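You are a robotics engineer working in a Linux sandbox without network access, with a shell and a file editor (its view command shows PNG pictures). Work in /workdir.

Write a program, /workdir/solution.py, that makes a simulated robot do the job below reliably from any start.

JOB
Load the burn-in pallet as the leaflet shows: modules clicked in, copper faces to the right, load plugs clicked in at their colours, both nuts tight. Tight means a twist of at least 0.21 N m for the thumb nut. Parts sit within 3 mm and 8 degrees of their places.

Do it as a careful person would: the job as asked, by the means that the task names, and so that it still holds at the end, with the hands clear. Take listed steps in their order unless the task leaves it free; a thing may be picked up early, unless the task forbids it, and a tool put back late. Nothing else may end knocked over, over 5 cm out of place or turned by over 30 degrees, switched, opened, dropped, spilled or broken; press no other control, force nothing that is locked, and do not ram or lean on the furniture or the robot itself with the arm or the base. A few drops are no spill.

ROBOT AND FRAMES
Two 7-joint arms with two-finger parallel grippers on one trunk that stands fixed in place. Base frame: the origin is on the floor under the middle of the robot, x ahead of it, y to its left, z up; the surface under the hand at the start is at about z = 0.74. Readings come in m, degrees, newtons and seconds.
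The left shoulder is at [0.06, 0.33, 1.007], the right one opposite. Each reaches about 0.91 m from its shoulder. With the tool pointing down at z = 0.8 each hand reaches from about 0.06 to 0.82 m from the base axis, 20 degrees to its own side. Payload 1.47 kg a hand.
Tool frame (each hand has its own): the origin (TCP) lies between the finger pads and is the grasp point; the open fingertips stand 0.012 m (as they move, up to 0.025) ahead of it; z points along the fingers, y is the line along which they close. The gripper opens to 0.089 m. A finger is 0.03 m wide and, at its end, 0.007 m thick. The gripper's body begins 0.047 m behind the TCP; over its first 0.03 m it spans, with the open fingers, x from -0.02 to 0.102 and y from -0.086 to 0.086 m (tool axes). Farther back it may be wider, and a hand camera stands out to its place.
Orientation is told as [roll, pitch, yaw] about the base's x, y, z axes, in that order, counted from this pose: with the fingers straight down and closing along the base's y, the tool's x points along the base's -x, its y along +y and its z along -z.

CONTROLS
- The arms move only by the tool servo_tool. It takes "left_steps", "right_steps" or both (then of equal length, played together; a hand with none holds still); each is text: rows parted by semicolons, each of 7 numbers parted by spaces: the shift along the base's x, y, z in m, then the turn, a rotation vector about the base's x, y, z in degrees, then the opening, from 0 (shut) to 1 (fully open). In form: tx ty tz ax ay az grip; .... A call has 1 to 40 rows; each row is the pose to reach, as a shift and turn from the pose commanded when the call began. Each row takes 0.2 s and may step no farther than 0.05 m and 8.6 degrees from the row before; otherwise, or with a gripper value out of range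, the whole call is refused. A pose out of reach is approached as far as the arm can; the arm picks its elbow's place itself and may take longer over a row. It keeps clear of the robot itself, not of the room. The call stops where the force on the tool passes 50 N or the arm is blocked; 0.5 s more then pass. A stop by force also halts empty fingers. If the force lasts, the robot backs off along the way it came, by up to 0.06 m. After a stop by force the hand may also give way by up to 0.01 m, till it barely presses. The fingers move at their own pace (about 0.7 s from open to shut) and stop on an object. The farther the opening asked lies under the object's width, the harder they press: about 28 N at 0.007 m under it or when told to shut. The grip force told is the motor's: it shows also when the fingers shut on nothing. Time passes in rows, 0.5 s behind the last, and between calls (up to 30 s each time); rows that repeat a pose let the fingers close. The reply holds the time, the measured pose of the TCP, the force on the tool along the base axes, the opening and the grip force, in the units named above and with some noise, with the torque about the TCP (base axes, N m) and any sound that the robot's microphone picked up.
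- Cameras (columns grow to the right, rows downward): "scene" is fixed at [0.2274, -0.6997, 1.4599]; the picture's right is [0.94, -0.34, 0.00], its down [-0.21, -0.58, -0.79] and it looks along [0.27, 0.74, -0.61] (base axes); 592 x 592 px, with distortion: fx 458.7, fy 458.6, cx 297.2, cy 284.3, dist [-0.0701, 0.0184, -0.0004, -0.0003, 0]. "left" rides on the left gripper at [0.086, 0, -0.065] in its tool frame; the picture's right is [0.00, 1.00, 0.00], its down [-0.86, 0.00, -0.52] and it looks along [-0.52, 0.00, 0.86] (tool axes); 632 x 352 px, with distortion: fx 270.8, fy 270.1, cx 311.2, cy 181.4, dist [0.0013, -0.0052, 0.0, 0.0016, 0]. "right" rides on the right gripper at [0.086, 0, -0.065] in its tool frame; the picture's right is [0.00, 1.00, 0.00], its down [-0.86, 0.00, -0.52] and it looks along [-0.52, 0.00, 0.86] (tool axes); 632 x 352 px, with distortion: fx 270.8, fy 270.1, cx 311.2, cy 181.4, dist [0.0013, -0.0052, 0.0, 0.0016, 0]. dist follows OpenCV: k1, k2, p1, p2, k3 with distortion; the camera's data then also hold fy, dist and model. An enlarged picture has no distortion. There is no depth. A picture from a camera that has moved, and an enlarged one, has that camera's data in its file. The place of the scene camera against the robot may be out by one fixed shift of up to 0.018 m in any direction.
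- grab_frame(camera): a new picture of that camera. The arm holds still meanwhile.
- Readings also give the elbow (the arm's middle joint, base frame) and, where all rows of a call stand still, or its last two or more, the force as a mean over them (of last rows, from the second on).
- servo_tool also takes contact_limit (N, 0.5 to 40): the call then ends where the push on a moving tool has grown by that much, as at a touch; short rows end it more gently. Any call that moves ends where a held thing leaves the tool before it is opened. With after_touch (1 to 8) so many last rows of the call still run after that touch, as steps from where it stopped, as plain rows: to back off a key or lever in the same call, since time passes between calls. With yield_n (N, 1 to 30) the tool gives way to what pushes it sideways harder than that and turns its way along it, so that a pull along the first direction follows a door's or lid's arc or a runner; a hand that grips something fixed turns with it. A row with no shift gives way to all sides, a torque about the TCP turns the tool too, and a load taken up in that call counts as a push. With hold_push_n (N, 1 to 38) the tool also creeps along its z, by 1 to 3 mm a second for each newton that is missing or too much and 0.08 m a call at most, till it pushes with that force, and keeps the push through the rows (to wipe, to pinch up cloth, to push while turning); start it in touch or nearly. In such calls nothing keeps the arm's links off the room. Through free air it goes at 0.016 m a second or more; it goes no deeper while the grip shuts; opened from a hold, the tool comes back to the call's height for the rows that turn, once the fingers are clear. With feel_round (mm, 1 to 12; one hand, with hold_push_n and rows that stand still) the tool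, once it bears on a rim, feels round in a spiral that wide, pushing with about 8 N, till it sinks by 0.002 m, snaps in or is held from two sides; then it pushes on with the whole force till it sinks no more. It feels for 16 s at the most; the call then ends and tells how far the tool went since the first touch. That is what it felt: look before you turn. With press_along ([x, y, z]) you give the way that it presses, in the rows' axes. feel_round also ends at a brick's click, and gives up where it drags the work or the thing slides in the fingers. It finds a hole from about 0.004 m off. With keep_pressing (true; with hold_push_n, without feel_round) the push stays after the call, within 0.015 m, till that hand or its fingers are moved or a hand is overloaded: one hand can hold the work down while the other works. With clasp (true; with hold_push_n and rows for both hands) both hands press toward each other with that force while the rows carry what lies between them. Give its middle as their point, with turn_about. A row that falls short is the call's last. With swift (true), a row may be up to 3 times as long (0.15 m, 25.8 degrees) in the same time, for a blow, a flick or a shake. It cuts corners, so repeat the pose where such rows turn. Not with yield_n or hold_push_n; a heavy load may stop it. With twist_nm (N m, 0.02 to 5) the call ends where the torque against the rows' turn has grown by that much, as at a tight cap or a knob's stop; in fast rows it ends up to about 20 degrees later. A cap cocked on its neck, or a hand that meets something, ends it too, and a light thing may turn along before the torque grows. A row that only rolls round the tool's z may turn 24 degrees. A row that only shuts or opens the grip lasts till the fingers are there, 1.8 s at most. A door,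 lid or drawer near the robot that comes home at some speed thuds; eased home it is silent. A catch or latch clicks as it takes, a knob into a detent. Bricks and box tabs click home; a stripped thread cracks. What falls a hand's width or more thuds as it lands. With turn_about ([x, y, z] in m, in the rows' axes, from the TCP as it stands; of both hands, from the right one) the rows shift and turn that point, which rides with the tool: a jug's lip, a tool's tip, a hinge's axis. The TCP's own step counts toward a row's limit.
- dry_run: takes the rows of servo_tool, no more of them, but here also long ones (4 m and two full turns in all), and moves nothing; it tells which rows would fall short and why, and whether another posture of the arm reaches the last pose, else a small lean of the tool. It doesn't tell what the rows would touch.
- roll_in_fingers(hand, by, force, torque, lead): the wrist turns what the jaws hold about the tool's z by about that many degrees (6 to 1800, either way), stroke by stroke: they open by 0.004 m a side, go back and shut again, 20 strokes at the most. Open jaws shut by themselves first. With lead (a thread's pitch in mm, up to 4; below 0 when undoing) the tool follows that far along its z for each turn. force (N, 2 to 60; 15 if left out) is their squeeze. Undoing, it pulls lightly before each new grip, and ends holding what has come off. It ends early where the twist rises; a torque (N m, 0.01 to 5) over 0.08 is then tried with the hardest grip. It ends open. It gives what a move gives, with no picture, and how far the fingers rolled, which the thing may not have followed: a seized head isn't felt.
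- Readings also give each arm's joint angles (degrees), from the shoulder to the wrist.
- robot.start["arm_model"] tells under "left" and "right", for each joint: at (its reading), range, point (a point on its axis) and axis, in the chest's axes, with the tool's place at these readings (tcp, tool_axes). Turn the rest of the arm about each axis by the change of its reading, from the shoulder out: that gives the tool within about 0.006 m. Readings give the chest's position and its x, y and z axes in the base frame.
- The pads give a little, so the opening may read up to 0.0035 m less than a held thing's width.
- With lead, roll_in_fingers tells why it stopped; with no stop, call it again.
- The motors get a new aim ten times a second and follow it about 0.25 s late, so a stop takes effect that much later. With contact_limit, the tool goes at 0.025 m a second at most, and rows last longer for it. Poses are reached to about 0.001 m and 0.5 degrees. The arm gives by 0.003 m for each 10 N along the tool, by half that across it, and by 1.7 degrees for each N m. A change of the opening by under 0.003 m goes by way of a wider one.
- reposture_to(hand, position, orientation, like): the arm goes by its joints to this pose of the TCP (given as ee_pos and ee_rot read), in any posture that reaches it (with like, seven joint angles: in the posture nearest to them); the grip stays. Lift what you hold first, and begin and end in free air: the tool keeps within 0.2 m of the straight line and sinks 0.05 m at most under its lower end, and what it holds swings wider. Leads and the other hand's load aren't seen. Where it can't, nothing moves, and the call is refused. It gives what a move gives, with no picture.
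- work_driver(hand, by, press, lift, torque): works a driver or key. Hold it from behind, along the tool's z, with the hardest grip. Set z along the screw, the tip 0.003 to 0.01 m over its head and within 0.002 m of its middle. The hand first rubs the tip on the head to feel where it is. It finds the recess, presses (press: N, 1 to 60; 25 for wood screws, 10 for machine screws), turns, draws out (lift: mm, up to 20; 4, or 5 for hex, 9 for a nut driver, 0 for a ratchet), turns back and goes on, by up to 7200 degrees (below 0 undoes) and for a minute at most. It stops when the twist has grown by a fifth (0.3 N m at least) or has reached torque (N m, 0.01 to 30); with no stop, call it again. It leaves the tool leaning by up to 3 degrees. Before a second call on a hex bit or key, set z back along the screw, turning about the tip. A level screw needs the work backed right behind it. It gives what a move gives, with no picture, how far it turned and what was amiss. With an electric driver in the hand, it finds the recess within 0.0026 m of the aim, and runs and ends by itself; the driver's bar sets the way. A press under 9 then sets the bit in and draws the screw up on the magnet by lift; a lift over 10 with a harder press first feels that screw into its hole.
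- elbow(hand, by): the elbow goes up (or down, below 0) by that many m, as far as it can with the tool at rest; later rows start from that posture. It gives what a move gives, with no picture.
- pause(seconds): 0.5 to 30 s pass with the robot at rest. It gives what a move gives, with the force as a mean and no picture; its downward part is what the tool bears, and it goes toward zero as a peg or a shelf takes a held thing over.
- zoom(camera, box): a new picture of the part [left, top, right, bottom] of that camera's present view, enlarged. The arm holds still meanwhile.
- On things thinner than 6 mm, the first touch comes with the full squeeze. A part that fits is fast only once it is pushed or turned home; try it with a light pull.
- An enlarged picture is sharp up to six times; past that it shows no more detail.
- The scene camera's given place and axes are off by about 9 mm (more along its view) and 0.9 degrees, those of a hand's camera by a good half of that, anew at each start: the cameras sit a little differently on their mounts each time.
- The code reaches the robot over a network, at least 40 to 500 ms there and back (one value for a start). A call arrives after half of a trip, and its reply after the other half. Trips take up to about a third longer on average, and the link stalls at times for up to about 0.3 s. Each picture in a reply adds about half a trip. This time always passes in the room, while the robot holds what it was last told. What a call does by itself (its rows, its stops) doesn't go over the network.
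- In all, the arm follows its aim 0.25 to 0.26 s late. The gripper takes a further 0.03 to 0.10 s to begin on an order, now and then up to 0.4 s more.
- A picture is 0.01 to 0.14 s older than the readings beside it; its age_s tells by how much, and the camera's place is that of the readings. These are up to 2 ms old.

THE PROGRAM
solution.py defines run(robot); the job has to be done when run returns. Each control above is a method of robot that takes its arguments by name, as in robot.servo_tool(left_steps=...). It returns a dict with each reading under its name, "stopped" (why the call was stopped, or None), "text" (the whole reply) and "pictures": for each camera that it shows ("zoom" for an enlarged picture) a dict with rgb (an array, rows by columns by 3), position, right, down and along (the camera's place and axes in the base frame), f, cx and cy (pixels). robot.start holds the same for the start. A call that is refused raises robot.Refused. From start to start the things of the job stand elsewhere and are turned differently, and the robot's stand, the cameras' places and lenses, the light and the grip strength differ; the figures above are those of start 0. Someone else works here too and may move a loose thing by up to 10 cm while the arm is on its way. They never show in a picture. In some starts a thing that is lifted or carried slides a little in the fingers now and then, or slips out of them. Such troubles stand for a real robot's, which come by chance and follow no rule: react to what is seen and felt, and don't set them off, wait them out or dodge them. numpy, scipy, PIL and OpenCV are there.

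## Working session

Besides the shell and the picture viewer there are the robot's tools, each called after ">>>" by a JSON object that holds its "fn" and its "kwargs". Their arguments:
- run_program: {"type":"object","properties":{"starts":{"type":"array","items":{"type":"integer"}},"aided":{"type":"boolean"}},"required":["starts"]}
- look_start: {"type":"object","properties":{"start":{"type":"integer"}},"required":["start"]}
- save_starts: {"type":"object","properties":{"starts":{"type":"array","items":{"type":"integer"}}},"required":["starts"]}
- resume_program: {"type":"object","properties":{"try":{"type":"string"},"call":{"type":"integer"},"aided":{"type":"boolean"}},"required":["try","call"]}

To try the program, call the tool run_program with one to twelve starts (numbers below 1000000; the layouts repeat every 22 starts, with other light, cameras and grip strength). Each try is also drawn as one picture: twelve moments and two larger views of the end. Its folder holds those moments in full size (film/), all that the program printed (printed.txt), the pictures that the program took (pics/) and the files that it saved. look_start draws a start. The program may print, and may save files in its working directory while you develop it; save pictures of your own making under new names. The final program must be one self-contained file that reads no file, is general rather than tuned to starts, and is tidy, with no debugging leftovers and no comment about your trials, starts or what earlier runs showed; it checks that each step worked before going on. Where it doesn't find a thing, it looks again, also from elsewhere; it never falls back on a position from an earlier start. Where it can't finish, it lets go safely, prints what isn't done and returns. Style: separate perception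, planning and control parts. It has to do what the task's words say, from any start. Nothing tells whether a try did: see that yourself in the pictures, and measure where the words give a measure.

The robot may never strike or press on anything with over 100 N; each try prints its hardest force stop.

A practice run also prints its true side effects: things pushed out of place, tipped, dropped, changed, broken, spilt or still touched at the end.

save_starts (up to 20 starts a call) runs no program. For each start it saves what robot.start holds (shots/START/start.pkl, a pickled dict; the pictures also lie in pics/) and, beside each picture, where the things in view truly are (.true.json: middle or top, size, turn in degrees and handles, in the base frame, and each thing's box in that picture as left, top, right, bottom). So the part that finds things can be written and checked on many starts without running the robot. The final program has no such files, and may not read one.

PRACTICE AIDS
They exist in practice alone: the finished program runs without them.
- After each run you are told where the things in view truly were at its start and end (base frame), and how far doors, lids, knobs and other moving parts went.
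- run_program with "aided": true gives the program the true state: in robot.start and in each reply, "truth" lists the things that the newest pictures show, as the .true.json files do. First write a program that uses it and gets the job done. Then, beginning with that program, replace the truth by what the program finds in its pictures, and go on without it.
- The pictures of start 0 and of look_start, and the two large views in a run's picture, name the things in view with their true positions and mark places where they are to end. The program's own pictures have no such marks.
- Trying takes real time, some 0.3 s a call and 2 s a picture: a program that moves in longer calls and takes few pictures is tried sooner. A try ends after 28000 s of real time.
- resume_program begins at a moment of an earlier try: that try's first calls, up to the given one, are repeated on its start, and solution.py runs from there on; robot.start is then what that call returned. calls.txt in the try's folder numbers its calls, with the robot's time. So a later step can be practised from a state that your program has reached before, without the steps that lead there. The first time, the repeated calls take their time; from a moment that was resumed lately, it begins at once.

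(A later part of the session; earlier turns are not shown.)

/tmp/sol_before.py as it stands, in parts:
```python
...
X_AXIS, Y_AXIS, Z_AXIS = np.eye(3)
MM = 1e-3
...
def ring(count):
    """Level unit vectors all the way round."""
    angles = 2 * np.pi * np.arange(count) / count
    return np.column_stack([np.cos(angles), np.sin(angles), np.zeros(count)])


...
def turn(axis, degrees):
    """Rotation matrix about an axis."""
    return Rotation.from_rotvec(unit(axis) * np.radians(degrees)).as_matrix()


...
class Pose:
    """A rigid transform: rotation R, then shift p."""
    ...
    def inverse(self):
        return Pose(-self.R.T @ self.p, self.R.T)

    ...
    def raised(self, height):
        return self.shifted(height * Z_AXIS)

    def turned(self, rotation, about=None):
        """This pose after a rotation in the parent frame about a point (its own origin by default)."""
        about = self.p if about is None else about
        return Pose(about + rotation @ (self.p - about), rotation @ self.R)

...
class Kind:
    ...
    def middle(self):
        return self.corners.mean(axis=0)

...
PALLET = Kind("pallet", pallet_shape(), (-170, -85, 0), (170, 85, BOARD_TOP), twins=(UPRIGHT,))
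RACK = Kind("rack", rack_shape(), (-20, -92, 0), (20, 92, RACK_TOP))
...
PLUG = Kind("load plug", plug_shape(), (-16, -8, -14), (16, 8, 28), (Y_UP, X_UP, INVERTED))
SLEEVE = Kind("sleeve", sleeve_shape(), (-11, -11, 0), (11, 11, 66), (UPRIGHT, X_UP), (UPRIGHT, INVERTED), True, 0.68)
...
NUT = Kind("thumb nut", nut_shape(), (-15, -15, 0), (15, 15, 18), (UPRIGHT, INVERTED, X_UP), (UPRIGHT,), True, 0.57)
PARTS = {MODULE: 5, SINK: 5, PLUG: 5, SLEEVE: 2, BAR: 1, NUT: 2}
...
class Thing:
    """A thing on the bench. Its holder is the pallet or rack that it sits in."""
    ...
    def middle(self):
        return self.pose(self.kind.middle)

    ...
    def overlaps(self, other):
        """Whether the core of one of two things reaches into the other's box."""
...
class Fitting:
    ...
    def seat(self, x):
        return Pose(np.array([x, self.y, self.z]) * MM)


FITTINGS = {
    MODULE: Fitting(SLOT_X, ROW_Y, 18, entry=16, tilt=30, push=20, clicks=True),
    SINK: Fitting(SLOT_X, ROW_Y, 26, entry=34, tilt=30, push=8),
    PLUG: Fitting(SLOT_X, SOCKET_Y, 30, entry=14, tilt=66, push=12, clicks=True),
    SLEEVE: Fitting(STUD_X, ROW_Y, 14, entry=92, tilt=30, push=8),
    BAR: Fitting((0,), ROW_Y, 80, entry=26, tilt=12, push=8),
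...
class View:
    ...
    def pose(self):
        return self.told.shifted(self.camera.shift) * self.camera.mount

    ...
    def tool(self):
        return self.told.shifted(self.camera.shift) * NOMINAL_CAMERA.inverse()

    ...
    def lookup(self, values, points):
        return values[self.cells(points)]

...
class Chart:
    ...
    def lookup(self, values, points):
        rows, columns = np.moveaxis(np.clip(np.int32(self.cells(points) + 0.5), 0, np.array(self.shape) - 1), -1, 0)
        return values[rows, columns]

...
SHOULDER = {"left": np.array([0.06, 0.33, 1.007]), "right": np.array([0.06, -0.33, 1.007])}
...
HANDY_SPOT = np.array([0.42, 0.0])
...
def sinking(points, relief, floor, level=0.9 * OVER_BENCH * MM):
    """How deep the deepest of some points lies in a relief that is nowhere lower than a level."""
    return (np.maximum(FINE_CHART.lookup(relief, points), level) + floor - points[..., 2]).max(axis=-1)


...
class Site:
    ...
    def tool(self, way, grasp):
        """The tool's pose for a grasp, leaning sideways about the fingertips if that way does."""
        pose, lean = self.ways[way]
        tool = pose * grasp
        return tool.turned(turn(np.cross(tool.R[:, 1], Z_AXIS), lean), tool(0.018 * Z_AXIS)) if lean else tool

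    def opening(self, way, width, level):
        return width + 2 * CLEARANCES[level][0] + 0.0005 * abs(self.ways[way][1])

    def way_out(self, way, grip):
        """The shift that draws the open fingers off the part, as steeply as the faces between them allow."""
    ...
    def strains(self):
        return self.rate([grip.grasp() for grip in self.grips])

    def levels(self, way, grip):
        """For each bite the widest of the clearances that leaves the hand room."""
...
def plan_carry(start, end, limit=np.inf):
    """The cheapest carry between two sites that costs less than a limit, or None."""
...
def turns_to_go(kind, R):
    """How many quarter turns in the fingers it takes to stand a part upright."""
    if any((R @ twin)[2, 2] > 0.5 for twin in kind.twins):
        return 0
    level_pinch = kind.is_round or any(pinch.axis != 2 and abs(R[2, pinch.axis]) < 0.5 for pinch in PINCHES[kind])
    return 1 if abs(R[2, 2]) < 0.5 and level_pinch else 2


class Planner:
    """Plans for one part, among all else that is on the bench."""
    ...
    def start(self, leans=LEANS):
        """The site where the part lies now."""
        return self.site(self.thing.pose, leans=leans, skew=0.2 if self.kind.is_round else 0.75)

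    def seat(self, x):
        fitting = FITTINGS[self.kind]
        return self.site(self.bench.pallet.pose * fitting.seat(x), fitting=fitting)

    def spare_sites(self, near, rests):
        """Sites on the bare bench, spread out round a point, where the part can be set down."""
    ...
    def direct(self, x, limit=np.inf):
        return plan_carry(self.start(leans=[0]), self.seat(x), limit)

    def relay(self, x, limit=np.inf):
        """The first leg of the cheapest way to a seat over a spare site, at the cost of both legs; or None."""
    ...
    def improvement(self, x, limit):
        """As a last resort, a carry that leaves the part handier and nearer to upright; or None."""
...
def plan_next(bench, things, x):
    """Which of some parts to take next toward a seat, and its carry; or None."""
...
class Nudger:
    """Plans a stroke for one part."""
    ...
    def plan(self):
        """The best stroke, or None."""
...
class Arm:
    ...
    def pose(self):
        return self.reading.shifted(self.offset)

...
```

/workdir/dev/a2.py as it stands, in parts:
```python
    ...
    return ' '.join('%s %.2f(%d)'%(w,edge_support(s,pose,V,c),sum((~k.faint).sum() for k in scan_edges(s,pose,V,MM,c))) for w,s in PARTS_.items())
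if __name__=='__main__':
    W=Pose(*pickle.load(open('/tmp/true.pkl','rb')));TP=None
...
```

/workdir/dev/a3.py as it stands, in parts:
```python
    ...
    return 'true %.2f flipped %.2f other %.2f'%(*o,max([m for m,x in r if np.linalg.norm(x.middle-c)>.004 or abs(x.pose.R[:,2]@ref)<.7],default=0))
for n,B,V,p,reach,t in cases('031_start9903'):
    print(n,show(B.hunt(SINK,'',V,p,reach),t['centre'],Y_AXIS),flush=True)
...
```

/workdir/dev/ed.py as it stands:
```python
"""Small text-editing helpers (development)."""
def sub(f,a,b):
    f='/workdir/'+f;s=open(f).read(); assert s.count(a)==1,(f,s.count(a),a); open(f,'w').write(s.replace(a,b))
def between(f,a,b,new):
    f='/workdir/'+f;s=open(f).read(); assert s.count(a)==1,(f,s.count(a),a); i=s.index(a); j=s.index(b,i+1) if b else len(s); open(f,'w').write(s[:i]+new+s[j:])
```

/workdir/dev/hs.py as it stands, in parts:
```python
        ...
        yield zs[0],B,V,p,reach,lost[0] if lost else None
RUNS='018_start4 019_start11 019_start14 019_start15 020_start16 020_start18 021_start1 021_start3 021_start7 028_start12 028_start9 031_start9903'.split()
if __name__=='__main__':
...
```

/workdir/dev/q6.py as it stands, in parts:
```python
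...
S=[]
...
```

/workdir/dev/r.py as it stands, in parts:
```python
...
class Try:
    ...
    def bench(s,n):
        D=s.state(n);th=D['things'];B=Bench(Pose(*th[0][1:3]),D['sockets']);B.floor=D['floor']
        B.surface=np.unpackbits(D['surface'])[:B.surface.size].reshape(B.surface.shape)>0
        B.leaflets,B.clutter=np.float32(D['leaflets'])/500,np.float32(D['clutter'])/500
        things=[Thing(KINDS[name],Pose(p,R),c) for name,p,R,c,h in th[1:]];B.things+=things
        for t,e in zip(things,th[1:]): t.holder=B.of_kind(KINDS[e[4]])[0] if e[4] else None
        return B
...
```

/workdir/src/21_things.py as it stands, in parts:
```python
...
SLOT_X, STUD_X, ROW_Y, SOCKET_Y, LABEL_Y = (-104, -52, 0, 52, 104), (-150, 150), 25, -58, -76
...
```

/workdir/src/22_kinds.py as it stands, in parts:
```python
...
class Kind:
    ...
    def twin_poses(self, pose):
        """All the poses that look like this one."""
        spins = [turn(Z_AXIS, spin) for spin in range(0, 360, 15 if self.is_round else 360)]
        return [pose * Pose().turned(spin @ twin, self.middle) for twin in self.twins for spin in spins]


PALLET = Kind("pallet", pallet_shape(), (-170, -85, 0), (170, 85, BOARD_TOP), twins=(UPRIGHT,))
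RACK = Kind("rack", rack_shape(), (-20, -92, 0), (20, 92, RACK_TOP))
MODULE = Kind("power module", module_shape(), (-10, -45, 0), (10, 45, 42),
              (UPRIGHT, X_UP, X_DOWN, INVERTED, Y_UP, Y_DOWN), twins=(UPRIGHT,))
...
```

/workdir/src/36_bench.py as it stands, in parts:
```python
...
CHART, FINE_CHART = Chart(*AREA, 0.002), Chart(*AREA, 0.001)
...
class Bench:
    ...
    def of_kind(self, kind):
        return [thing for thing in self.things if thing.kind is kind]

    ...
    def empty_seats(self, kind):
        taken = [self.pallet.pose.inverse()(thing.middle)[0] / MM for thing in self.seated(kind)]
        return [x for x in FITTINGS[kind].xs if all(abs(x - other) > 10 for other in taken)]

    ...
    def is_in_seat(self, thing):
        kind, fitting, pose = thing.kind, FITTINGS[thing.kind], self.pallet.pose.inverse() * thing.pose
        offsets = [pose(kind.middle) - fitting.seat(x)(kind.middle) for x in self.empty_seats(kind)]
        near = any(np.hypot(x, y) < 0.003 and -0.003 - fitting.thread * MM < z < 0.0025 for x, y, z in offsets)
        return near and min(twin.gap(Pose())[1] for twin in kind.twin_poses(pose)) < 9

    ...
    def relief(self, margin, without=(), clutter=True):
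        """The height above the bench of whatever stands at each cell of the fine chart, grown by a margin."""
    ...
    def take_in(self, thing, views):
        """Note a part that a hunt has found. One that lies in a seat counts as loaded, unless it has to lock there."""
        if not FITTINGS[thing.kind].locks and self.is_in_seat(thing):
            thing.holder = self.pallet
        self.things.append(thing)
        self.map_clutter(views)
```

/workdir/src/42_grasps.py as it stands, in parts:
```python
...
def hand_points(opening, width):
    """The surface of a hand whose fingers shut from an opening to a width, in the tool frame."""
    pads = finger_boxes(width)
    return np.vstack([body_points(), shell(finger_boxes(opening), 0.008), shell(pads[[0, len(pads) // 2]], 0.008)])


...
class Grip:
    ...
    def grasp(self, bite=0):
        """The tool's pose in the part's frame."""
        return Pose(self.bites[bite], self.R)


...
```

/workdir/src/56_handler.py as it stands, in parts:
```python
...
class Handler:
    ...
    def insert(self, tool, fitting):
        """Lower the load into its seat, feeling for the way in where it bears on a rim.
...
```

```bash
cd /workdir/dev; grep -n "ADVANCE" ../keep/031_start14311/log.txt | awk '{print $3,$4,$5,$6}' | tr '\n' ';'; cat > drop.py <<'E'
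"""Offline: where parts come to rest in my own box model of the pallet, and whether the planner can pick them up."""
from r import *
import mujoco
from scipy.spatial.transform import Rotation as Ro
def q(R): x,y,z,w=Ro.from_matrix(R).as_quat(); return '%f %f %f %f'%(w,x,y,z)
def v(p): return ' '.join('%f'%x for x in p)
def geoms(kind):
    if kind is SLEEVE: return '<geom type="cylinder" size=".011 .033" pos="0 0 .033"/>'
    if kind is NUT: return '<geom type="cylinder" size=".0085 .0035" pos="0 0 .0035"/><geom type="cylinder" size=".015 .0055" pos="0 0 .0125"/>'
    s=''.join('<geom type="box" size="%s" pos="%s"/>'%(v((b-a)/2),v((a+b)/2)) for a,b in kind.shape.solids)
    if kind is PALLET: s+=''.join('<geom type="cylinder" size=".004 .053" pos="%f %f .053"/>'%(x*MM,ROW_Y*MM) for x in STUD_X)
    return s
def model(B,kind,extra=''):
    fixed=''.join('<body pos="%s" quat="%s">%s</body>'%(v(t.pose.p),q(t.pose.R),geoms(t.kind)) for t in B.things if B.pallet in (t,t.holder))
    return mujoco.MjModel.from_xml_string('<mujoco><option timestep=".001" cone="elliptic"/><default><geom density="2000" friction=".6 .002 .0003" condim="6" solref=".004 1"/></default><worldbody><geom type="plane" size="2 2 .1" pos="0 0 %f"/>%s<body><freejoint/>%s</body>%s</worldbody></mujoco>'%(B.floor,fixed,geoms(kind),extra))
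def drop(B,kind,rng):
    m=model(B,kind); d=mujoco.MjData(m)
    p=B.pallet.pose(rng.uniform(-1,1,3)*(.18,.1,0)+(0,0,.145)); R=turn(Z_AXIS,rng.uniform(0,360))@turn(X_AXIS,rng.normal()*(50 if kind is PLUG else 12))@turn(Y_AXIS,rng.normal()*8)
    d.qpos[:3]=p; d.qpos[3:7]=[float(x) for x in q(R).split()]; d.qvel[:2]=rng.normal(size=2)*.1
    mujoco.mj_step(m,d,2500)
    w,x,y,z=d.qpos[3:7]; return Pose(d.qpos[:3].copy(),Ro.from_quat([x,y,z,w]).as_matrix())
def staged(T,kind,rng):
    B=T.bench(T.states[0]); B.things=[B.pallet]+B.of_kind(RACK)+[t for t in B.things if t.kind in list(PARTS)[list(PARTS).index(kind)+1:]]
    for k in PARTS:
        xs=list(FITTINGS[k].xs)[::rng.choice((-1,1))]
        if k is kind: xs=xs[:rng.integers(len(xs))]
        B.things+=[Thing(k,B.pallet.pose*FITTINGS[k].seat(x).raised(-FITTINGS[k].thread*MM),holder=B.pallet) for x in xs]
        if k is kind: return B
TRIES=[Try(n) for n in ('031_start14311','031_start9903','028_start12','028_start9','021_start1','021_start3')]
def case(kind,i):
    rng=np.random.default_rng(i); B=staged(TRIES[i%len(TRIES)],kind,rng); th=Thing(kind,drop(B,kind,rng))
    B.things=[t for t in B.things if B.pallet in (t,t.holder) or not th.overlaps(t)]+[th]
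    return B,th
if __name__=='__main__':
    for name in sys.argv[2:]:
        kind=globals()[name]; bad=[]; t0=time.time()
        for i in eval(sys.argv[1]):
            B,th=case(kind,i); p=plan_next(B,[th],B.empty_seats(kind)[0])
            if not p:
                loc=B.pallet.pose.inverse()*th.pose; s=Nudger(B,th).plan(); bad.append(i)
                print(name,i,'NO PLAN mid',(loc(kind.middle)*1e3).round(),'up',loc.R[2].round(2),'axis z',loc.R[:,2].round(1),'world',th.middle[:2].round(2),'empty',B.empty_seats(kind),'nudge',s and (s.presses,(B.pallet.pose.R.T@s.shift*1e3).round()),flush=True)
        print('##',name,len(bad),bad,'%.0fs'%(time.time()-t0),flush=True)
E
export OMP_NUM_THREADS=1 OPENBLAS_NUM_THREADS=1; (timeout 560 python3 -u drop.py "range(50)" MODULE SINK > /tmp/d1.txt 2>&1 &  timeout 560 python3 -u drop.py "range(50)" PLUG NUT SLEEVE > /tmp/d2.txt 2>&1; wait); cat /tmp/d1.txt /tmp/d2.txt
```

```text
power module call 46;power module call 69;power module call 84;power module call 99;power module call 114;power module call 130;power module call 144;power module call 160;heat sink call 160;heat sink call 172;heat sink call 188;heat sink call 204;heat sink call 218;heat sink call 234;heat sink call 248;load plug call 248;load plug call 261;load plug call 275;load plug call 289;load plug call 318;load plug call 334;load plug call 348;load plug call 363;load plug call 376;load plug call 379;load plug call 382;load plug call 397;sleeve call 397 t;sleeve call 413 t;sleeve call 428 t;locking bar call 428;locking bar call 448;thumb nut call 448;thumb nut call 464;thumb nut call 482;MODULE 9 NO PLAN mid [-75.  29.  34.] up [-0.  0.  1.] axis z [ 0. -0.  1.] world [0.61 0.16] empty [-104] nudge (False, array([ 0., 65.,  0.]))
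MODULE 10 NO PLAN mid [-138.   48.   54.] up [ 0.68 -0.73 -0.07] axis z [-0.6 -0.8 -0.1] world [ 0.57 -0.12] empty [104] nudge (False, array([-11.,  28.,   0.]))
MODULE 17 NO PLAN mid [-136.    3.   62.] up [-0.51 -0.64  0.57] axis z [-0.8 -0.   0.6] world [0.61 0.26] empty [104] nudge (False, array([ -0., -45.,   0.]))
MODULE 24 NO PLAN mid [-55.  26.  34.] up [0.9  0.   0.44] axis z [-0.   0.9  0.4] world [0.53 0.19] empty [-104, -52, 0, 52] nudge (False, array([-12.,  12.,   0.]))
MODULE 38 NO PLAN mid [-41. 112.   9.] up [-1.  0. -0.] axis z [ 0.1  1.  -0. ] world [0.7  0.12] empty [-104, -52, 0] nudge (False, array([17.,  0.,  0.]))
MODULE 42 NO PLAN mid [-15.  85.  41.] up [0.29 0.48 0.83] axis z [0.5 0.2 0.8] world [0.6  0.18] empty [-104, -52] nudge (False, array([-7., 16.,  0.]))
MODULE 45 NO PLAN mid [ 21. 102.  17.] up [ 0.91 -0.   -0.41] axis z [-0.   0.9 -0.4] world [0.68 0.06] empty [0, 52, 104] nudge (False, array([ 0., 17.,  0.]))
## MODULE 7 [9, 10, 17, 24, 38, 42, 45] 137s
## SINK 0 [] 79s
PLUG 3 NO PLAN mid [ 82. -26.  36.] up [-0.37 -0.74 -0.56] axis z [-0.1 -0.8 -0.6] world [ 0.55 -0.  ] empty [-104, -52, 0, 52] nudge None
PLUG 5 NO PLAN mid [-20. -38.  32.] up [-0.   -0.41  0.91] axis z [ 0.1 -0.4  0.9] world [0.56 0.15] empty [-104] nudge (True, array([-8.,  8.,  0.]))
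PLUG 6 NO PLAN mid [-69. -31.  34.] up [-0.95  0.   -0.31] axis z [-0.6  0.8 -0.3] world [0.48 0.18] empty [-52, 0, 52, 104] nudge (True, array([-8., -8.,  0.]))
PLUG 8 NO PLAN mid [-78.  67.  60.] up [-0.32 -0.92  0.24] axis z [ 0.6 -0.8  0.2] world [0.65 0.16] empty [-104] nudge (True, array([ 0., 12.,  0.]))
PLUG 16 NO PLAN mid [-207.   48.    7.] up [-0. -1.  0.] axis z [ 0.5 -0.8  0. ] world [ 0.64 -0.15] empty [0, 52, 104] nudge (False, array([-28., -11.,   0.]))
PLUG 18 NO PLAN mid [-76. -28.  34.] up [ 0. -0. -1.] axis z [ 0. -0. -1.] world [0.48 0.19] empty [-104, -52] nudge (True, array([ -0., -12.,   0.]))
PLUG 24 NO PLAN mid [ 29. -34.  29.] up [-0.07 -0.71  0.7 ] axis z [-0.3 -0.7  0.7] world [0.51 0.09] empty [0, 52, 104] nudge (False, array([17., -0.,  0.]))
PLUG 25 NO PLAN mid [-153.   -0.   21.] up [ 0. -1.  0.] axis z [0.1 1.  0. ] world [0.61 0.28] empty [-104, -52, 0, 52, 104] nudge (True, array([-10., -23.,   0.]))
PLUG 29 NO PLAN mid [ 24. -34.  29.] up [0.4  0.77 0.5 ] axis z [0.9 0.1 0.5] world [0.56 0.1 ] empty [0, 52, 104] nudge None
PLUG 30 NO PLAN mid [-232.   81.   15.] up [-1.  0.  0.] axis z [ 1.  -0.2  0. ] world [0.51 0.38] empty [0, 52, 104] nudge (False, array([ -0., -30.,   0.]))
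PLUG 33 NO PLAN mid [141.   2.  21.] up [0. 1. 0.] axis z [0.3 1.  0. ] world [ 0.58 -0.06] empty [-104, -52, 0] nudge (True, array([ 18., -18.,   0.]))
PLUG 35 NO PLAN mid [140. 113.  15.] up [-1.  0.  0.] axis z [-1.  -0.1  0. ] world [ 0.71 -0.02] empty [0, 52, 104] nudge (False, array([-11.,  28.,   0.]))
PLUG 36 NO PLAN mid [130. -30.  29.] up [0.   0.68 0.73] axis z [-0.6  0.4  0.7] world [0.56 0.  ] empty [-104, -52, 0, 52] nudge (True, array([25., -0.,  0.]))
PLUG 37 NO PLAN mid [-203.   61.    7.] up [ 0. -1.  0.] axis z [1.  0.3 0. ] world [0.67 0.32] empty [52, 104] nudge (False, array([-32., -32.,   0.]))
PLUG 44 NO PLAN mid [-45. 140.   7.] up [-0. -1.  0.] axis z [-0.3  1.   0. ] world [0.72 0.13] empty [-52, 0, 52, 104] nudge (False, array([12., 12.,  0.]))
PLUG 45 NO PLAN mid [85. 65. 59.] up [ 0.73 -0.04  0.68] axis z [-0.7 -0.3  0.7] world [ 0.64 -0.  ] empty [0, 52, 104] nudge (False, array([ 0., 65.,  0.]))
## PLUG 16 [3, 5, 6, 8, 16, 18, 24, 25, 29, 30, 33, 35, 36, 37, 44, 45] 117s
NUT 1 NO PLAN mid [-78. -12.  36.] up [-0. -0.  1.] axis z [ 0. -0.  1.] world [0.59 0.2 ] empty [-150] nudge (True, array([ -0., -25.,   0.]))
NUT 3 NO PLAN mid [-139.  -10.   23.] up [-0. -0.  1.] axis z [-0. -0.  1.] world [0.57 0.22] empty [150] nudge (True, array([-15., -37.,   0.]))
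NUT 4 NO PLAN mid [ 40. -34.  29.] up [0.96 0.28 0.  ] axis z [0. 1. 0.] world [0.44 0.03] empty [150] nudge (True, array([-12.,   0.,   0.]))
NUT 12 NO PLAN mid [ 29. -36.  29.] up [-1.    0.05  0.  ] axis z [-0.  1.  0.] world [0.51 0.09] empty [-150, 150] nudge None
NUT 17 NO PLAN mid [-77. -38.  29.] up [-0.72  0.7   0.  ] axis z [-1.  -0.3  0. ] world [0.57 0.2 ] empty [150] nudge (True, array([ 5., 11.,  0.]))
NUT 19 NO PLAN mid [-82.  74.  38.] up [-0.28  0.59  0.75] axis z [0.6 0.1 0.8] world [0.68 0.2 ] empty [-150] nudge (True, array([ 0., 40.,  0.]))
NUT 24 NO PLAN mid [ 24. -38.  26.] up [-0.55 -0.48  0.68] axis z [-0.   0.7  0.7] world [0.51 0.09] empty [-150, 150] nudge None
NUT 26 NO PLAN mid [ 93. -38.  29.] up [-0.91  0.4   0.  ] axis z [-0.  1.  0.] world [ 0.55 -0.01] empty [-150, 150] nudge None
NUT 33 NO PLAN mid [ 24. -36.  29.] up [0.7  0.71 0.  ] axis z [-0.6  0.8  0. ] world [0.54 0.06] empty [-150, 150] nudge None
NUT 36 NO PLAN mid [ 77. -34.  23.] up [-0.  0. -1.] axis z [-0. -0. -1.] world [0.53 0.05] empty [150] nudge None
NUT 37 NO PLAN mid [-78. -35.  23.] up [ 0. -0.  1.] axis z [-0. -0.  1.] world [0.57 0.2 ] empty [-150] nudge None
NUT 39 NO PLAN mid [ 93. 594.  15.] up [-0.9  -0.44  0.  ] axis z [-0.9  0.3  0. ] world [ 1.17 -0.01] empty [-150, 150] nudge None
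NUT 41 NO PLAN mid [106. -38.  29.] up [ 0.96 -0.29  0.  ] axis z [-0.1  1.   0. ] world [0.56 0.02] empty [-150, 150] nudge (False, array([-17.,   0.,   0.]))
NUT 43 NO PLAN mid [ 29. -33.  29.] up [-0.58  0.81  0.  ] axis z [-1.  0.  0.] world [0.57 0.1 ] empty [-150, 150] nudge (True, array([ 0., 12.,  0.]))
NUT 45 NO PLAN mid [ 91. 850.  15.] up [-0.84 -0.55  0.  ] axis z [-1.   0.1  0. ] world [ 1.43 -0.01] empty [150] nudge None
## NUT 15 [1, 3, 4, 12, 17, 19, 24, 26, 33, 36, 37, 39, 41, 43, 45] 168s
SLEEVE 22 NO PLAN mid [105. -35.  25.] up [ 0.83  0.56 -0.  ] axis z [ 1. -0. -0.] world [0.38 0.05] empty [-150] nudge (False, array([-17.,   0.,   0.]))
SLEEVE 33 NO PLAN mid [-50. -35.  25.] up [ 0.65  0.76 -0.  ] axis z [ 1. -0. -0.] world [0.54 0.13] empty [150] nudge None
```

```bash
cd /workdir/dev; cat > drop2.py <<'E'
from drop import *
BAD={'MODULE':[9, 10, 17, 24, 38, 42, 45],'PLUG':[3, 5, 6, 8, 16, 18, 24, 25, 29, 30, 33, 35, 36, 37, 44, 45],'NUT':[1, 3, 4, 12, 17, 19, 24, 26, 33, 36, 37, 41, 43],'SLEEVE':[22,33]}
if __name__=='__main__':
  for name in sys.argv[1:]:
    kind=globals()[name]
    for i in BAD[name]:
        B,th=case(kind,i); P=Planner(B,th); S=P.start(); loc=B.pallet.pose.inverse()*th.pose; r0=B.relief(0.0005,without=[th]); res=[]
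        st=np.minimum(*S.strains.values())
        for way,gi in np.argwhere(st<np.inf):
            g=S.grips[gi]; tool=S.tool(way,g.grasp()); shifts=(g.bites-g.bites[0])@(tool.R@g.R.T).T; wo=S.way_out(way,g); out=[]
            for op,rel in ((S.opening(way,g.width,2),S.reliefs[2]),(S.opening(way,g.width,2)-.003,r0)):
                pts=tool(hand_points(op,g.width))
                if wo[:2].any(): pts=np.vstack([pts+s*wo for s in (0,.15,.4,1)])
                pts=pts[pts[:,2]<B.floor+.14] if th.middle[0]<.62 else pts
                out.append(sinking(pts+shifts[:,None],rel,B.floor).min()*1e3)
            res.append((*out,g.width*1e3,np.degrees(np.arccos(-tool.R[2,2]))))
        res=np.array(res).reshape(-1,4)
        print(name,i,(loc(kind.middle)*1e3).round(),'up',loc.R[2].round(2),'clutter',CHART.lookup(B.clutter,th.middle+ring(8)*.03).max(),'n',len(res),*(('|',res[res[:,0].argmin()].round(1),res[res[:,1].argmin()].round(1)) if len(res) else ()),flush=True)
E
export OMP_NUM_THREADS=1 OPENBLAS_NUM_THREADS=1; (timeout 560 python3 -u drop2.py MODULE PLUG > /tmp/d1.txt 2>&1 &  timeout 560 python3 -u drop2.py NUT SLEEVE > /tmp/d2.txt 2>&1; wait); cat /tmp/d1.txt /tmp/d2.txt; sed -n 160,175p ../src/21_things.py; grep -h "slipped" ../keep/0*/printed.txt ../runs/02[0-8]*/printed.txt ../runs/01[7-9]*/printed.txt | sed 's/the [a-z]* load/load/' | sort | uniq -c
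```

```text
/workdir/dev/drop2.py:16: RuntimeWarning: invalid value encountered in arccos
  res.append((*out,g.width*1e3,np.degrees(np.arccos(-tool.R[2,2]))))
MODULE 9 [-75.  29.  34.] up [-0.  0.  1.] clutter 0.0 n 106 | [11.4  9.9 20.   7. ] [11.4  9.9 20.   7. ]
MODULE 10 [-138.   48.   54.] up [ 0.68 -0.73 -0.07] clutter 0.0 n 270 | [18.3 14.4 20.  42.8] [18.9 11.6 20.  28.9]
MODULE 17 [-136.    3.   62.] up [-0.51 -0.64  0.57] clutter 0.0 n 183 | [13.6 12.  42.  21.1] [13.6 12.  42.  21.1]
MODULE 24 [-55.  26.  34.] up [0.9  0.   0.44] clutter 0.0 n 130 | [ 2.2 -3.4 42.  41.4] [  5.7 -10.4  42.   11.9]
MODULE 38 [-41. 112.   9.] up [-1.  0. -0.] clutter 0.0 n 132 | [ 8.8 -0.8 42.   7. ] [ 8.8 -0.8 42.   7. ]
MODULE 42 [-15.  85.  41.] up [0.29 0.48 0.83] clutter 0.0 n 108 | [ 6.6  3.4 20.  30. ] [ 6.8  2.4 20.  30. ]
MODULE 45 [ 21. 102.  17.] up [ 0.91 -0.   -0.41] clutter 0.0 n 66 | [ 2.1 -0.8 42.  52.1] [ 3.6 -1.3 42.  42.9]
PLUG 3 [ 82. -26.  36.] up [-0.37 -0.74 -0.56] clutter 0.0 n 459 | [15.1  9.8 42.  40.9] [15.1  9.8 42.  40.9]
PLUG 5 [-20. -38.  32.] up [-0.   -0.41  0.91] clutter 0.0 n 264 | [14.2 12.3 32.  36.9] [15.6 10.8 32.  46. ]
PLUG 6 [-69. -31.  34.] up [-0.95  0.   -0.31] clutter 0.0 n 406 | [23.3 18.2 16.  52.6] [31.2 14.9 16.  19. ]
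PLUG 8 [-78.  67.  60.] up [-0.32 -0.92  0.24] clutter 0.0 n 294 | [ 1.2 -5.  42.  23.4] [  2.8 -11.1  42.   46.7]
PLUG 16 [-207.   48.    7.] up [-0. -1.  0.] clutter 0.0 n 344 | [-8.2 -8.2 32.   0. ] [-8.2 -8.2 32.   0. ]
PLUG 18 [-76. -28.  34.] up [ 0. -0. -1.] clutter 0.0 n 300 | [ 8.3  4.8 16.   0. ] [12.3  0.3 16.  70.2]
PLUG 24 [ 29. -34.  29.] up [-0.07 -0.71  0.7 ] clutter 0.0 n 444 | [ 0.5 -1.1 32.  55.8] [ 0.8 -2.2 32.  55.3]
PLUG 25 [-153.   -0.   21.] up [ 0. -1.  0.] clutter 0.0 n 403 | [-1.7 -3.9 32.  60. ] [ 1.7 -5.3 32.  10. ]
PLUG 29 [ 24. -34.  29.] up [0.4  0.77 0.5 ] clutter 0.0 n 375 | [ 8.6  6.3 32.  43.1] [13.5  3.8 32.  24.4]
PLUG 30 [-232.   81.   15.] up [-1.  0.  0.] clutter 0.0 n 400 | [-21.7 -21.7  42.    0. ] [-21.7 -21.7  42.    0. ]
PLUG 33 [141.   2.  21.] up [0. 1. 0.] clutter 0.0 n 408 | [14.4 10.8 42.  14. ] [14.4 10.8 42.  14. ]
PLUG 35 [140. 113.  15.] up [-1.  0.  0.] clutter 0.0 n 278 | [-19.9 -19.9  42.   10. ] [-19.9 -19.9  42.   10. ]
PLUG 36 [130. -30.  29.] up [0.   0.68 0.73] clutter 0.0 n 467 | [ 9.   6.8 42.  54.1] [11.9  5.9 42.  50. ]
PLUG 37 [-203.   61.    7.] up [ 0. -1.  0.] clutter 0.0 n 323 | [-8.2 -8.2 32.   0. ] [-8.2 -8.2 32.   0. ]
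PLUG 44 [-45. 140.   7.] up [-0. -1.  0.] clutter 0.0 n 238 | [-8.2 -8.2 32.   0. ] [-8.2 -8.2 32.   0. ]
PLUG 45 [85. 65. 59.] up [ 0.73 -0.04  0.68] clutter 0.0 n 365 | [ -9.7 -16.7  42.   42.8] [ -9.7 -16.7  42.   42.8]
NUT 1 [-78. -12.  36.] up [-0. -0.  1.] clutter 0.0 n 2344 | [22.  20.5 30.   0. ] [22.  20.5 30.   0. ]
NUT 3 [-139.  -10.   23.] up [-0. -0.  1.] clutter 0.0 n 2372 | [12.   6.2 30.   7. ] [ 18. -10.  30.   0.]
NUT 4 [ 40. -34.  29.] up [0.96 0.28 0.  ] clutter 0.0 n 220 | [28.1 26.6 30.  13. ] [29.4 24.9 30.  18.2]
NUT 12 [ 29. -36.  29.] up [-1.    0.05  0.  ] clutter 0.0 n 196 | [29.5 28.  30.  10.4] [29.5 28.  30.  10.4]
NUT 17 [-77. -38.  29.] up [-0.72  0.7   0.  ] clutter 0.0 n 220 | [31.3 28.4 30.  10. ] [31.3 28.4 30.  10. ]
NUT 19 [-82.  74.  38.] up [-0.28  0.59  0.75] clutter 0.0 n 386 | [10.6  4.1 30.  52.5] [14.1  0.9 30.  43.7]
NUT 24 [ 24. -38.  26.] up [-0.55 -0.48  0.68] clutter 0.0 n 464 | [22.2 20.7 30.  26.6] [23.  18.  30.  53.4]
NUT 26 [ 93. -38.  29.] up [-0.91  0.4   0.  ] clutter 0.0 n 348 | [28.5 25.4 30.  16.5] [33.  23.6 30.  22.4]
NUT 33 [ 24. -36.  29.] up [0.7  0.71 0.  ] clutter 0.0 n 200 | [32.7 28.8 30.  10. ] [35.5 27.  30.  11.8]
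NUT 36 [ 77. -34.  23.] up [-0.  0. -1.] clutter 0.0 n 2454 | [30.5 29.  30.  70. ] [32.8 26.9 30.  70.2]
NUT 37 [-78. -35.  23.] up [ 0. -0.  1.] clutter 0.0 n 2376 | [28.5 26.4 30.  70.2] [28.5 26.4 30.  70.2]
NUT 41 [106. -38.  29.] up [ 0.96 -0.29  0.  ] clutter 0.0 n 172 | [ 7.3 -1.7 30.  10.2] [ 8.7 -3.4 30.   1.9]
NUT 43 [ 29. -33.  29.] up [-0.58  0.81  0.  ] clutter 0.0 n 440 | [30.9 29.4 30.  10.1] [37.6 28.6 30.  11. ]
SLEEVE 22 [105. -35.  25.] up [ 0.83  0.56 -0.  ] clutter 0.0 n 8064 | [10.   3.  66.  29.5] [25.1 -1.8 66.  13.2]
SLEEVE 33 [-50. -35.  25.] up [ 0.65  0.76 -0.  ] clutter 0.0 n 6840 | [24.1 22.  66.  39.8] [27.2 19.7 66.  40.2]
    boxes = np.array([((-x, inner, back), (x, outer, front)) for x, inner, outer, back, front in pieces]) * MM
    boxes += (0, width / 2, fingertip(width))
    return np.vstack([boxes, np.sort(boxes * (1, -1, 1), axis=1)])
      8 Trouble: load plug slipped out of the fingers.
      9 Trouble: the heat sink slipped out of the fingers.
      1 Trouble: the locking bar slipped out of the fingers.
     19 Trouble: the power module slipped out of the fingers.
      4 Trouble: the sleeve slipped out of the fingers.
      4 Trouble: the thumb nut slipped out of the fingers.
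```

```bash
cd /workdir/dev; cat > /tmp/g2.py <<'E'
import sys; sys.path.insert(0,'/workdir/dev')
from drop import *
for i in (16,30,37,44,45):
    B,th=case(PLUG,i); P=Planner(B,th); S=P.start(); x=B.empty_seats(PLUG)[0]
    print(i,th.middle-B.floor*Z_AXIS,B.floor,B.pallet.pose.p[2],turns_to_go(PLUG,th.pose.R),[turns_to_go(PLUG,r) for r in PLUG.rests])
    ok=[(h,way,gi,int(S.levels(way,S.grips[gi]).min())) for h in SHOULDER for way,gi in np.argwhere(S.strains[h]<np.inf) if S.levels(way,S.grips[gi]).min()<3]
    print(len(ok),[(h,w,round(S.grips[g].width*1e3),l) for h,w,g,l in ok][:6])
    sites=list(P.spare_sites(HANDY_SPOT,PLUG.rests[:1])); print(len(sites), sum(bool(plan_carry(S,s)) for s in sites[:12]), P.direct(x), bool(P.relay(x)), bool(P.improvement(x,np.inf)))
E
OMP_NUM_THREADS=1 python3 /tmp/g2.py
```

```text
16 [ 0.6372 -0.1459  0.0069] 0.73979162137446 0.73979162137446 1 [1, 1, 2]
50 [('left', np.int64(0), 32, 2), ('left', np.int64(0), 32, 0), ('left', np.int64(0), 42, 2), ('left', np.int64(1), 32, 2), ('left', np.int64(3), 32, 2), ('left', np.int64(4), 32, 2)]
84 0 None False False
30 [0.5099 0.3779 0.0149] 0.7395862677060032 0.7395862677060032 1 [1, 1, 2]
99 [('left', np.int64(0), 16, 0), ('left', np.int64(0), 16, 0), ('left', np.int64(0), 16, 0), ('left', np.int64(0), 16, 0), ('left', np.int64(0), 16, 0), ('left', np.int64(0), 16, 0)]
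84 0 None False False
37 [0.6717 0.3246 0.0069] 0.7396985925601277 0.7396985925601277 1 [1, 1, 2]
38 [('left', np.int64(0), 32, 0), ('left', np.int64(0), 32, 0), ('left', np.int64(0), 32, 0), ('left', np.int64(0), 32, 0), ('left', np.int64(0), 32, 0), ('left', np.int64(0), 32, 2)]
84 0 None False False
44 [0.723  0.1258 0.0069] 0.7394744712288586 0.7394744712288586 1 [1, 1, 2]
31 [('left', np.int64(0), 32, 0), ('left', np.int64(0), 32, 0), ('left', np.int64(0), 32, 0), ('left', np.int64(0), 32, 0), ('left', np.int64(0), 32, 0), ('left', np.int64(0), 42, 0)]
84 0 None False False
45 [ 0.6421 -0.003   0.0591] 0.7401017361261738 0.7401017361261738 0 [1, 1, 2]
1 [('right', np.int64(0), 42, 2)]
84 0 None False False
```

```bash
cd /workdir; cat > /tmp/e.py <<'E'
import sys; sys.path.insert(0,'dev')
from ed import *
sub('src/22_kinds.py','''        return [pose * Pose().turned(spin @ twin, self.middle) for twin in self.twins for spin in spins]
''','''        return [pose * Pose().turned(spin @ twin, self.middle) for twin in self.twins for spin in spins]

    def usual_twin(self, pose):
        """Of the poses that look like this one, that which comes nearest to a way of lying."""
        return max(self.twin_poses(pose), key=lambda twin: max(twin.R[2] @ rest[2] for rest in self.rests))
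''')
sub('src/36_bench.py','''        if not FITTINGS[thing.kind].locks and self.is_in_seat(thing):
            thing.holder = self.pallet
        self.things.append(thing)
''','''        thing.pose = thing.kind.usual_twin(thing.pose)
        if not FITTINGS[thing.kind].locks and self.is_in_seat(thing):
            thing.holder = self.pallet
        self.things.append(thing)
''')
sub('dev/drop.py','th=Thing(kind,drop(B,kind,rng))','th=Thing(kind,kind.usual_twin(drop(B,kind,rng)))')
sub('dev/drop.py',"if __name__=='__main__':","exec(os.environ.get('PATCH',''))\nif __name__=='__main__':")
E
python3 /tmp/e.py; cd dev; export OMP_NUM_THREADS=1 OPENBLAS_NUM_THREADS=1
export PATCH='PINCHES[MODULE]+=tuple(Pinch(a,(-10,y-14,0),(10,y+14,42),"carry") for a in (0,2) for y in (-31,31)); PINCHES[NUT]+=(Pinch(2,(-8,-8,0),(8,8,18),"carry",(0,)),)'
(timeout 560 python3 -u drop.py "[9, 10, 17, 24, 38, 42, 45]+list(range(50,110))" MODULE > /tmp/d1.txt 2>&1 &  (timeout 260 python3 -u drop.py "[3, 5, 6, 8, 16, 18, 24, 25, 29, 30, 33, 35, 36, 37, 44, 45]" PLUG;  timeout 260 python3 -u drop.py "[1, 3, 4, 12, 17, 19, 24, 26, 33, 36, 37, 41, 43]" NUT) > /tmp/d2.txt 2>&1; wait); cat /tmp/d1.txt /tmp/d2.txt
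```

```text
MODULE 9 NO PLAN mid [-75.  29.  34.] up [-0.  0.  1.] axis z [ 0. -0.  1.] world [0.61 0.16] empty [-104] nudge (False, array([ 0., 65.,  0.]))
MODULE 24 NO PLAN mid [-55.  26.  34.] up [0.9  0.   0.44] axis z [-0.   0.9  0.4] world [0.53 0.19] empty [-104, -52, 0, 52] nudge (False, array([-12.,  12.,   0.]))
MODULE 38 NO PLAN mid [-41. 112.   9.] up [-1.  0. -0.] axis z [ 0.1  1.  -0. ] world [0.7  0.12] empty [-104, -52, 0] nudge (False, array([17.,  0.,  0.]))
MODULE 45 NO PLAN mid [ 21. 102.  17.] up [ 0.91 -0.   -0.41] axis z [-0.   0.9 -0.4] world [0.68 0.06] empty [0, 52, 104] nudge (False, array([ 0., 17.,  0.]))
MODULE 89 NO PLAN mid [94. 23. 33.] up [-0.83 -0.    0.56] axis z [ 0.  -0.8  0.6] world [0.62 0.03] empty [0, 52, 104] nudge (False, array([ -0., -17.,   0.]))
MODULE 101 NO PLAN mid [-84.  82.  37.] up [-0.77  0.52  0.37] axis z [-0.9  0.3  0.4] world [0.69 0.2 ] empty [-104] nudge (False, array([-17.,   0.,   0.]))
## MODULE 6 [9, 24, 38, 45, 89, 101] 265s
PLUG 3 NO PLAN mid [ 82. -26.  36.] up [ 0.37  0.74 -0.56] axis z [-0.1 -0.8 -0.6] world [ 0.55 -0.  ] empty [-104, -52, 0, 52] nudge None
PLUG 5 NO PLAN mid [-20. -38.  32.] up [0.   0.41 0.91] axis z [ 0.1 -0.4  0.9] world [0.56 0.15] empty [-104] nudge (True, array([-8.,  8.,  0.]))
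PLUG 6 NO PLAN mid [-69. -31.  34.] up [ 0.95 -0.   -0.31] axis z [-0.6  0.8 -0.3] world [0.48 0.18] empty [-52, 0, 52, 104] nudge (True, array([-8., -8.,  0.]))
PLUG 8 NO PLAN mid [-78.  67.  60.] up [0.32 0.92 0.24] axis z [ 0.6 -0.8  0.2] world [0.65 0.16] empty [-104] nudge (True, array([ 0., 12.,  0.]))
PLUG 18 NO PLAN mid [-76. -28.  34.] up [ 0. -0. -1.] axis z [ 0. -0. -1.] world [0.48 0.19] empty [-104, -52] nudge (True, array([ -0., -12.,   0.]))
PLUG 24 NO PLAN mid [ 29. -34.  29.] up [0.07 0.71 0.7 ] axis z [-0.3 -0.7  0.7] world [0.51 0.09] empty [0, 52, 104] nudge (False, array([17., -0.,  0.]))
PLUG 29 NO PLAN mid [ 24. -34.  29.] up [0.4  0.77 0.5 ] axis z [0.9 0.1 0.5] world [0.56 0.1 ] empty [0, 52, 104] nudge None
PLUG 33 NO PLAN mid [141.   2.  21.] up [0. 1. 0.] axis z [0.3 1.  0. ] world [ 0.58 -0.06] empty [-104, -52, 0] nudge (True, array([ 18., -18.,   0.]))
PLUG 36 NO PLAN mid [130. -30.  29.] up [0.   0.68 0.73] axis z [-0.6  0.4  0.7] world [0.56 0.  ] empty [-104, -52, 0, 52] nudge (True, array([25., -0.,  0.]))
PLUG 45 NO PLAN mid [85. 65. 59.] up [ 0.73 -0.04  0.68] axis z [-0.7 -0.3  0.7] world [ 0.64 -0.  ] empty [0, 52, 104] nudge (False, array([ 0., 65.,  0.]))
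## PLUG 10 [3, 5, 6, 8, 18, 24, 29, 33, 36, 45] 57s
NUT 1 NO PLAN mid [-78. -12.  36.] up [0. 0. 1.] axis z [ 0. -0.  1.] world [0.59 0.2 ] empty [-150] nudge (True, array([ -0., -25.,   0.]))
NUT 3 NO PLAN mid [-139.  -10.   23.] up [0. 0. 1.] axis z [-0. -0.  1.] world [0.57 0.22] empty [150] nudge (True, array([-15., -37.,   0.]))
NUT 4 NO PLAN mid [ 40. -34.  29.] up [1.   0.02 0.  ] axis z [0. 1. 0.] world [0.44 0.03] empty [150] nudge (True, array([-12.,   0.,   0.]))
NUT 12 NO PLAN mid [ 29. -36.  29.] up [ 1.   -0.05  0.  ] axis z [-0.  1.  0.] world [0.51 0.09] empty [-150, 150] nudge None
NUT 17 NO PLAN mid [-77. -38.  29.] up [1.   0.01 0.  ] axis z [-1.  -0.3  0. ] world [0.57 0.2 ] empty [150] nudge (True, array([ 5., 11.,  0.]))
NUT 19 NO PLAN mid [-82.  74.  38.] up [-0.05 -0.66  0.75] axis z [0.6 0.1 0.8] world [0.68 0.2 ] empty [-150] nudge (True, array([ 0., 40.,  0.]))
NUT 24 NO PLAN mid [ 24. -38.  26.] up [ 0.73 -0.05  0.68] axis z [-0.   0.7  0.7] world [0.51 0.09] empty [-150, 150] nudge None
NUT 26 NO PLAN mid [ 93. -38.  29.] up [0.99 0.11 0.  ] axis z [-0.  1.  0.] world [ 0.55 -0.01] empty [-150, 150] nudge None
NUT 33 NO PLAN mid [ 24. -36.  29.] up [1.   0.01 0.  ] axis z [-0.6  0.8  0. ] world [0.54 0.06] empty [-150, 150] nudge None
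NUT 36 NO PLAN mid [ 77. -34.  23.] up [ 0. -0. -1.] axis z [-0. -0. -1.] world [0.53 0.05] empty [150] nudge None
NUT 37 NO PLAN mid [-78. -35.  23.] up [-0.  0.  1.] axis z [-0. -0.  1.] world [0.57 0.2 ] empty [-150] nudge None
NUT 41 NO PLAN mid [106. -38.  29.] up [ 1.   -0.03  0.  ] axis z [-0.1  1.   0. ] world [0.56 0.02] empty [-150, 150] nudge (False, array([-17.,   0.,   0.]))
NUT 43 NO PLAN mid [ 29. -33.  29.] up [1.  0.1 0. ] axis z [-1.  0.  0.] world [0.57 0.1 ] empty [-150, 150] nudge (True, array([ 0., 12.,  0.]))
## NUT 13 [1, 3, 4, 12, 17, 19, 24, 26, 33, 36, 37, 41, 43] 120s
```

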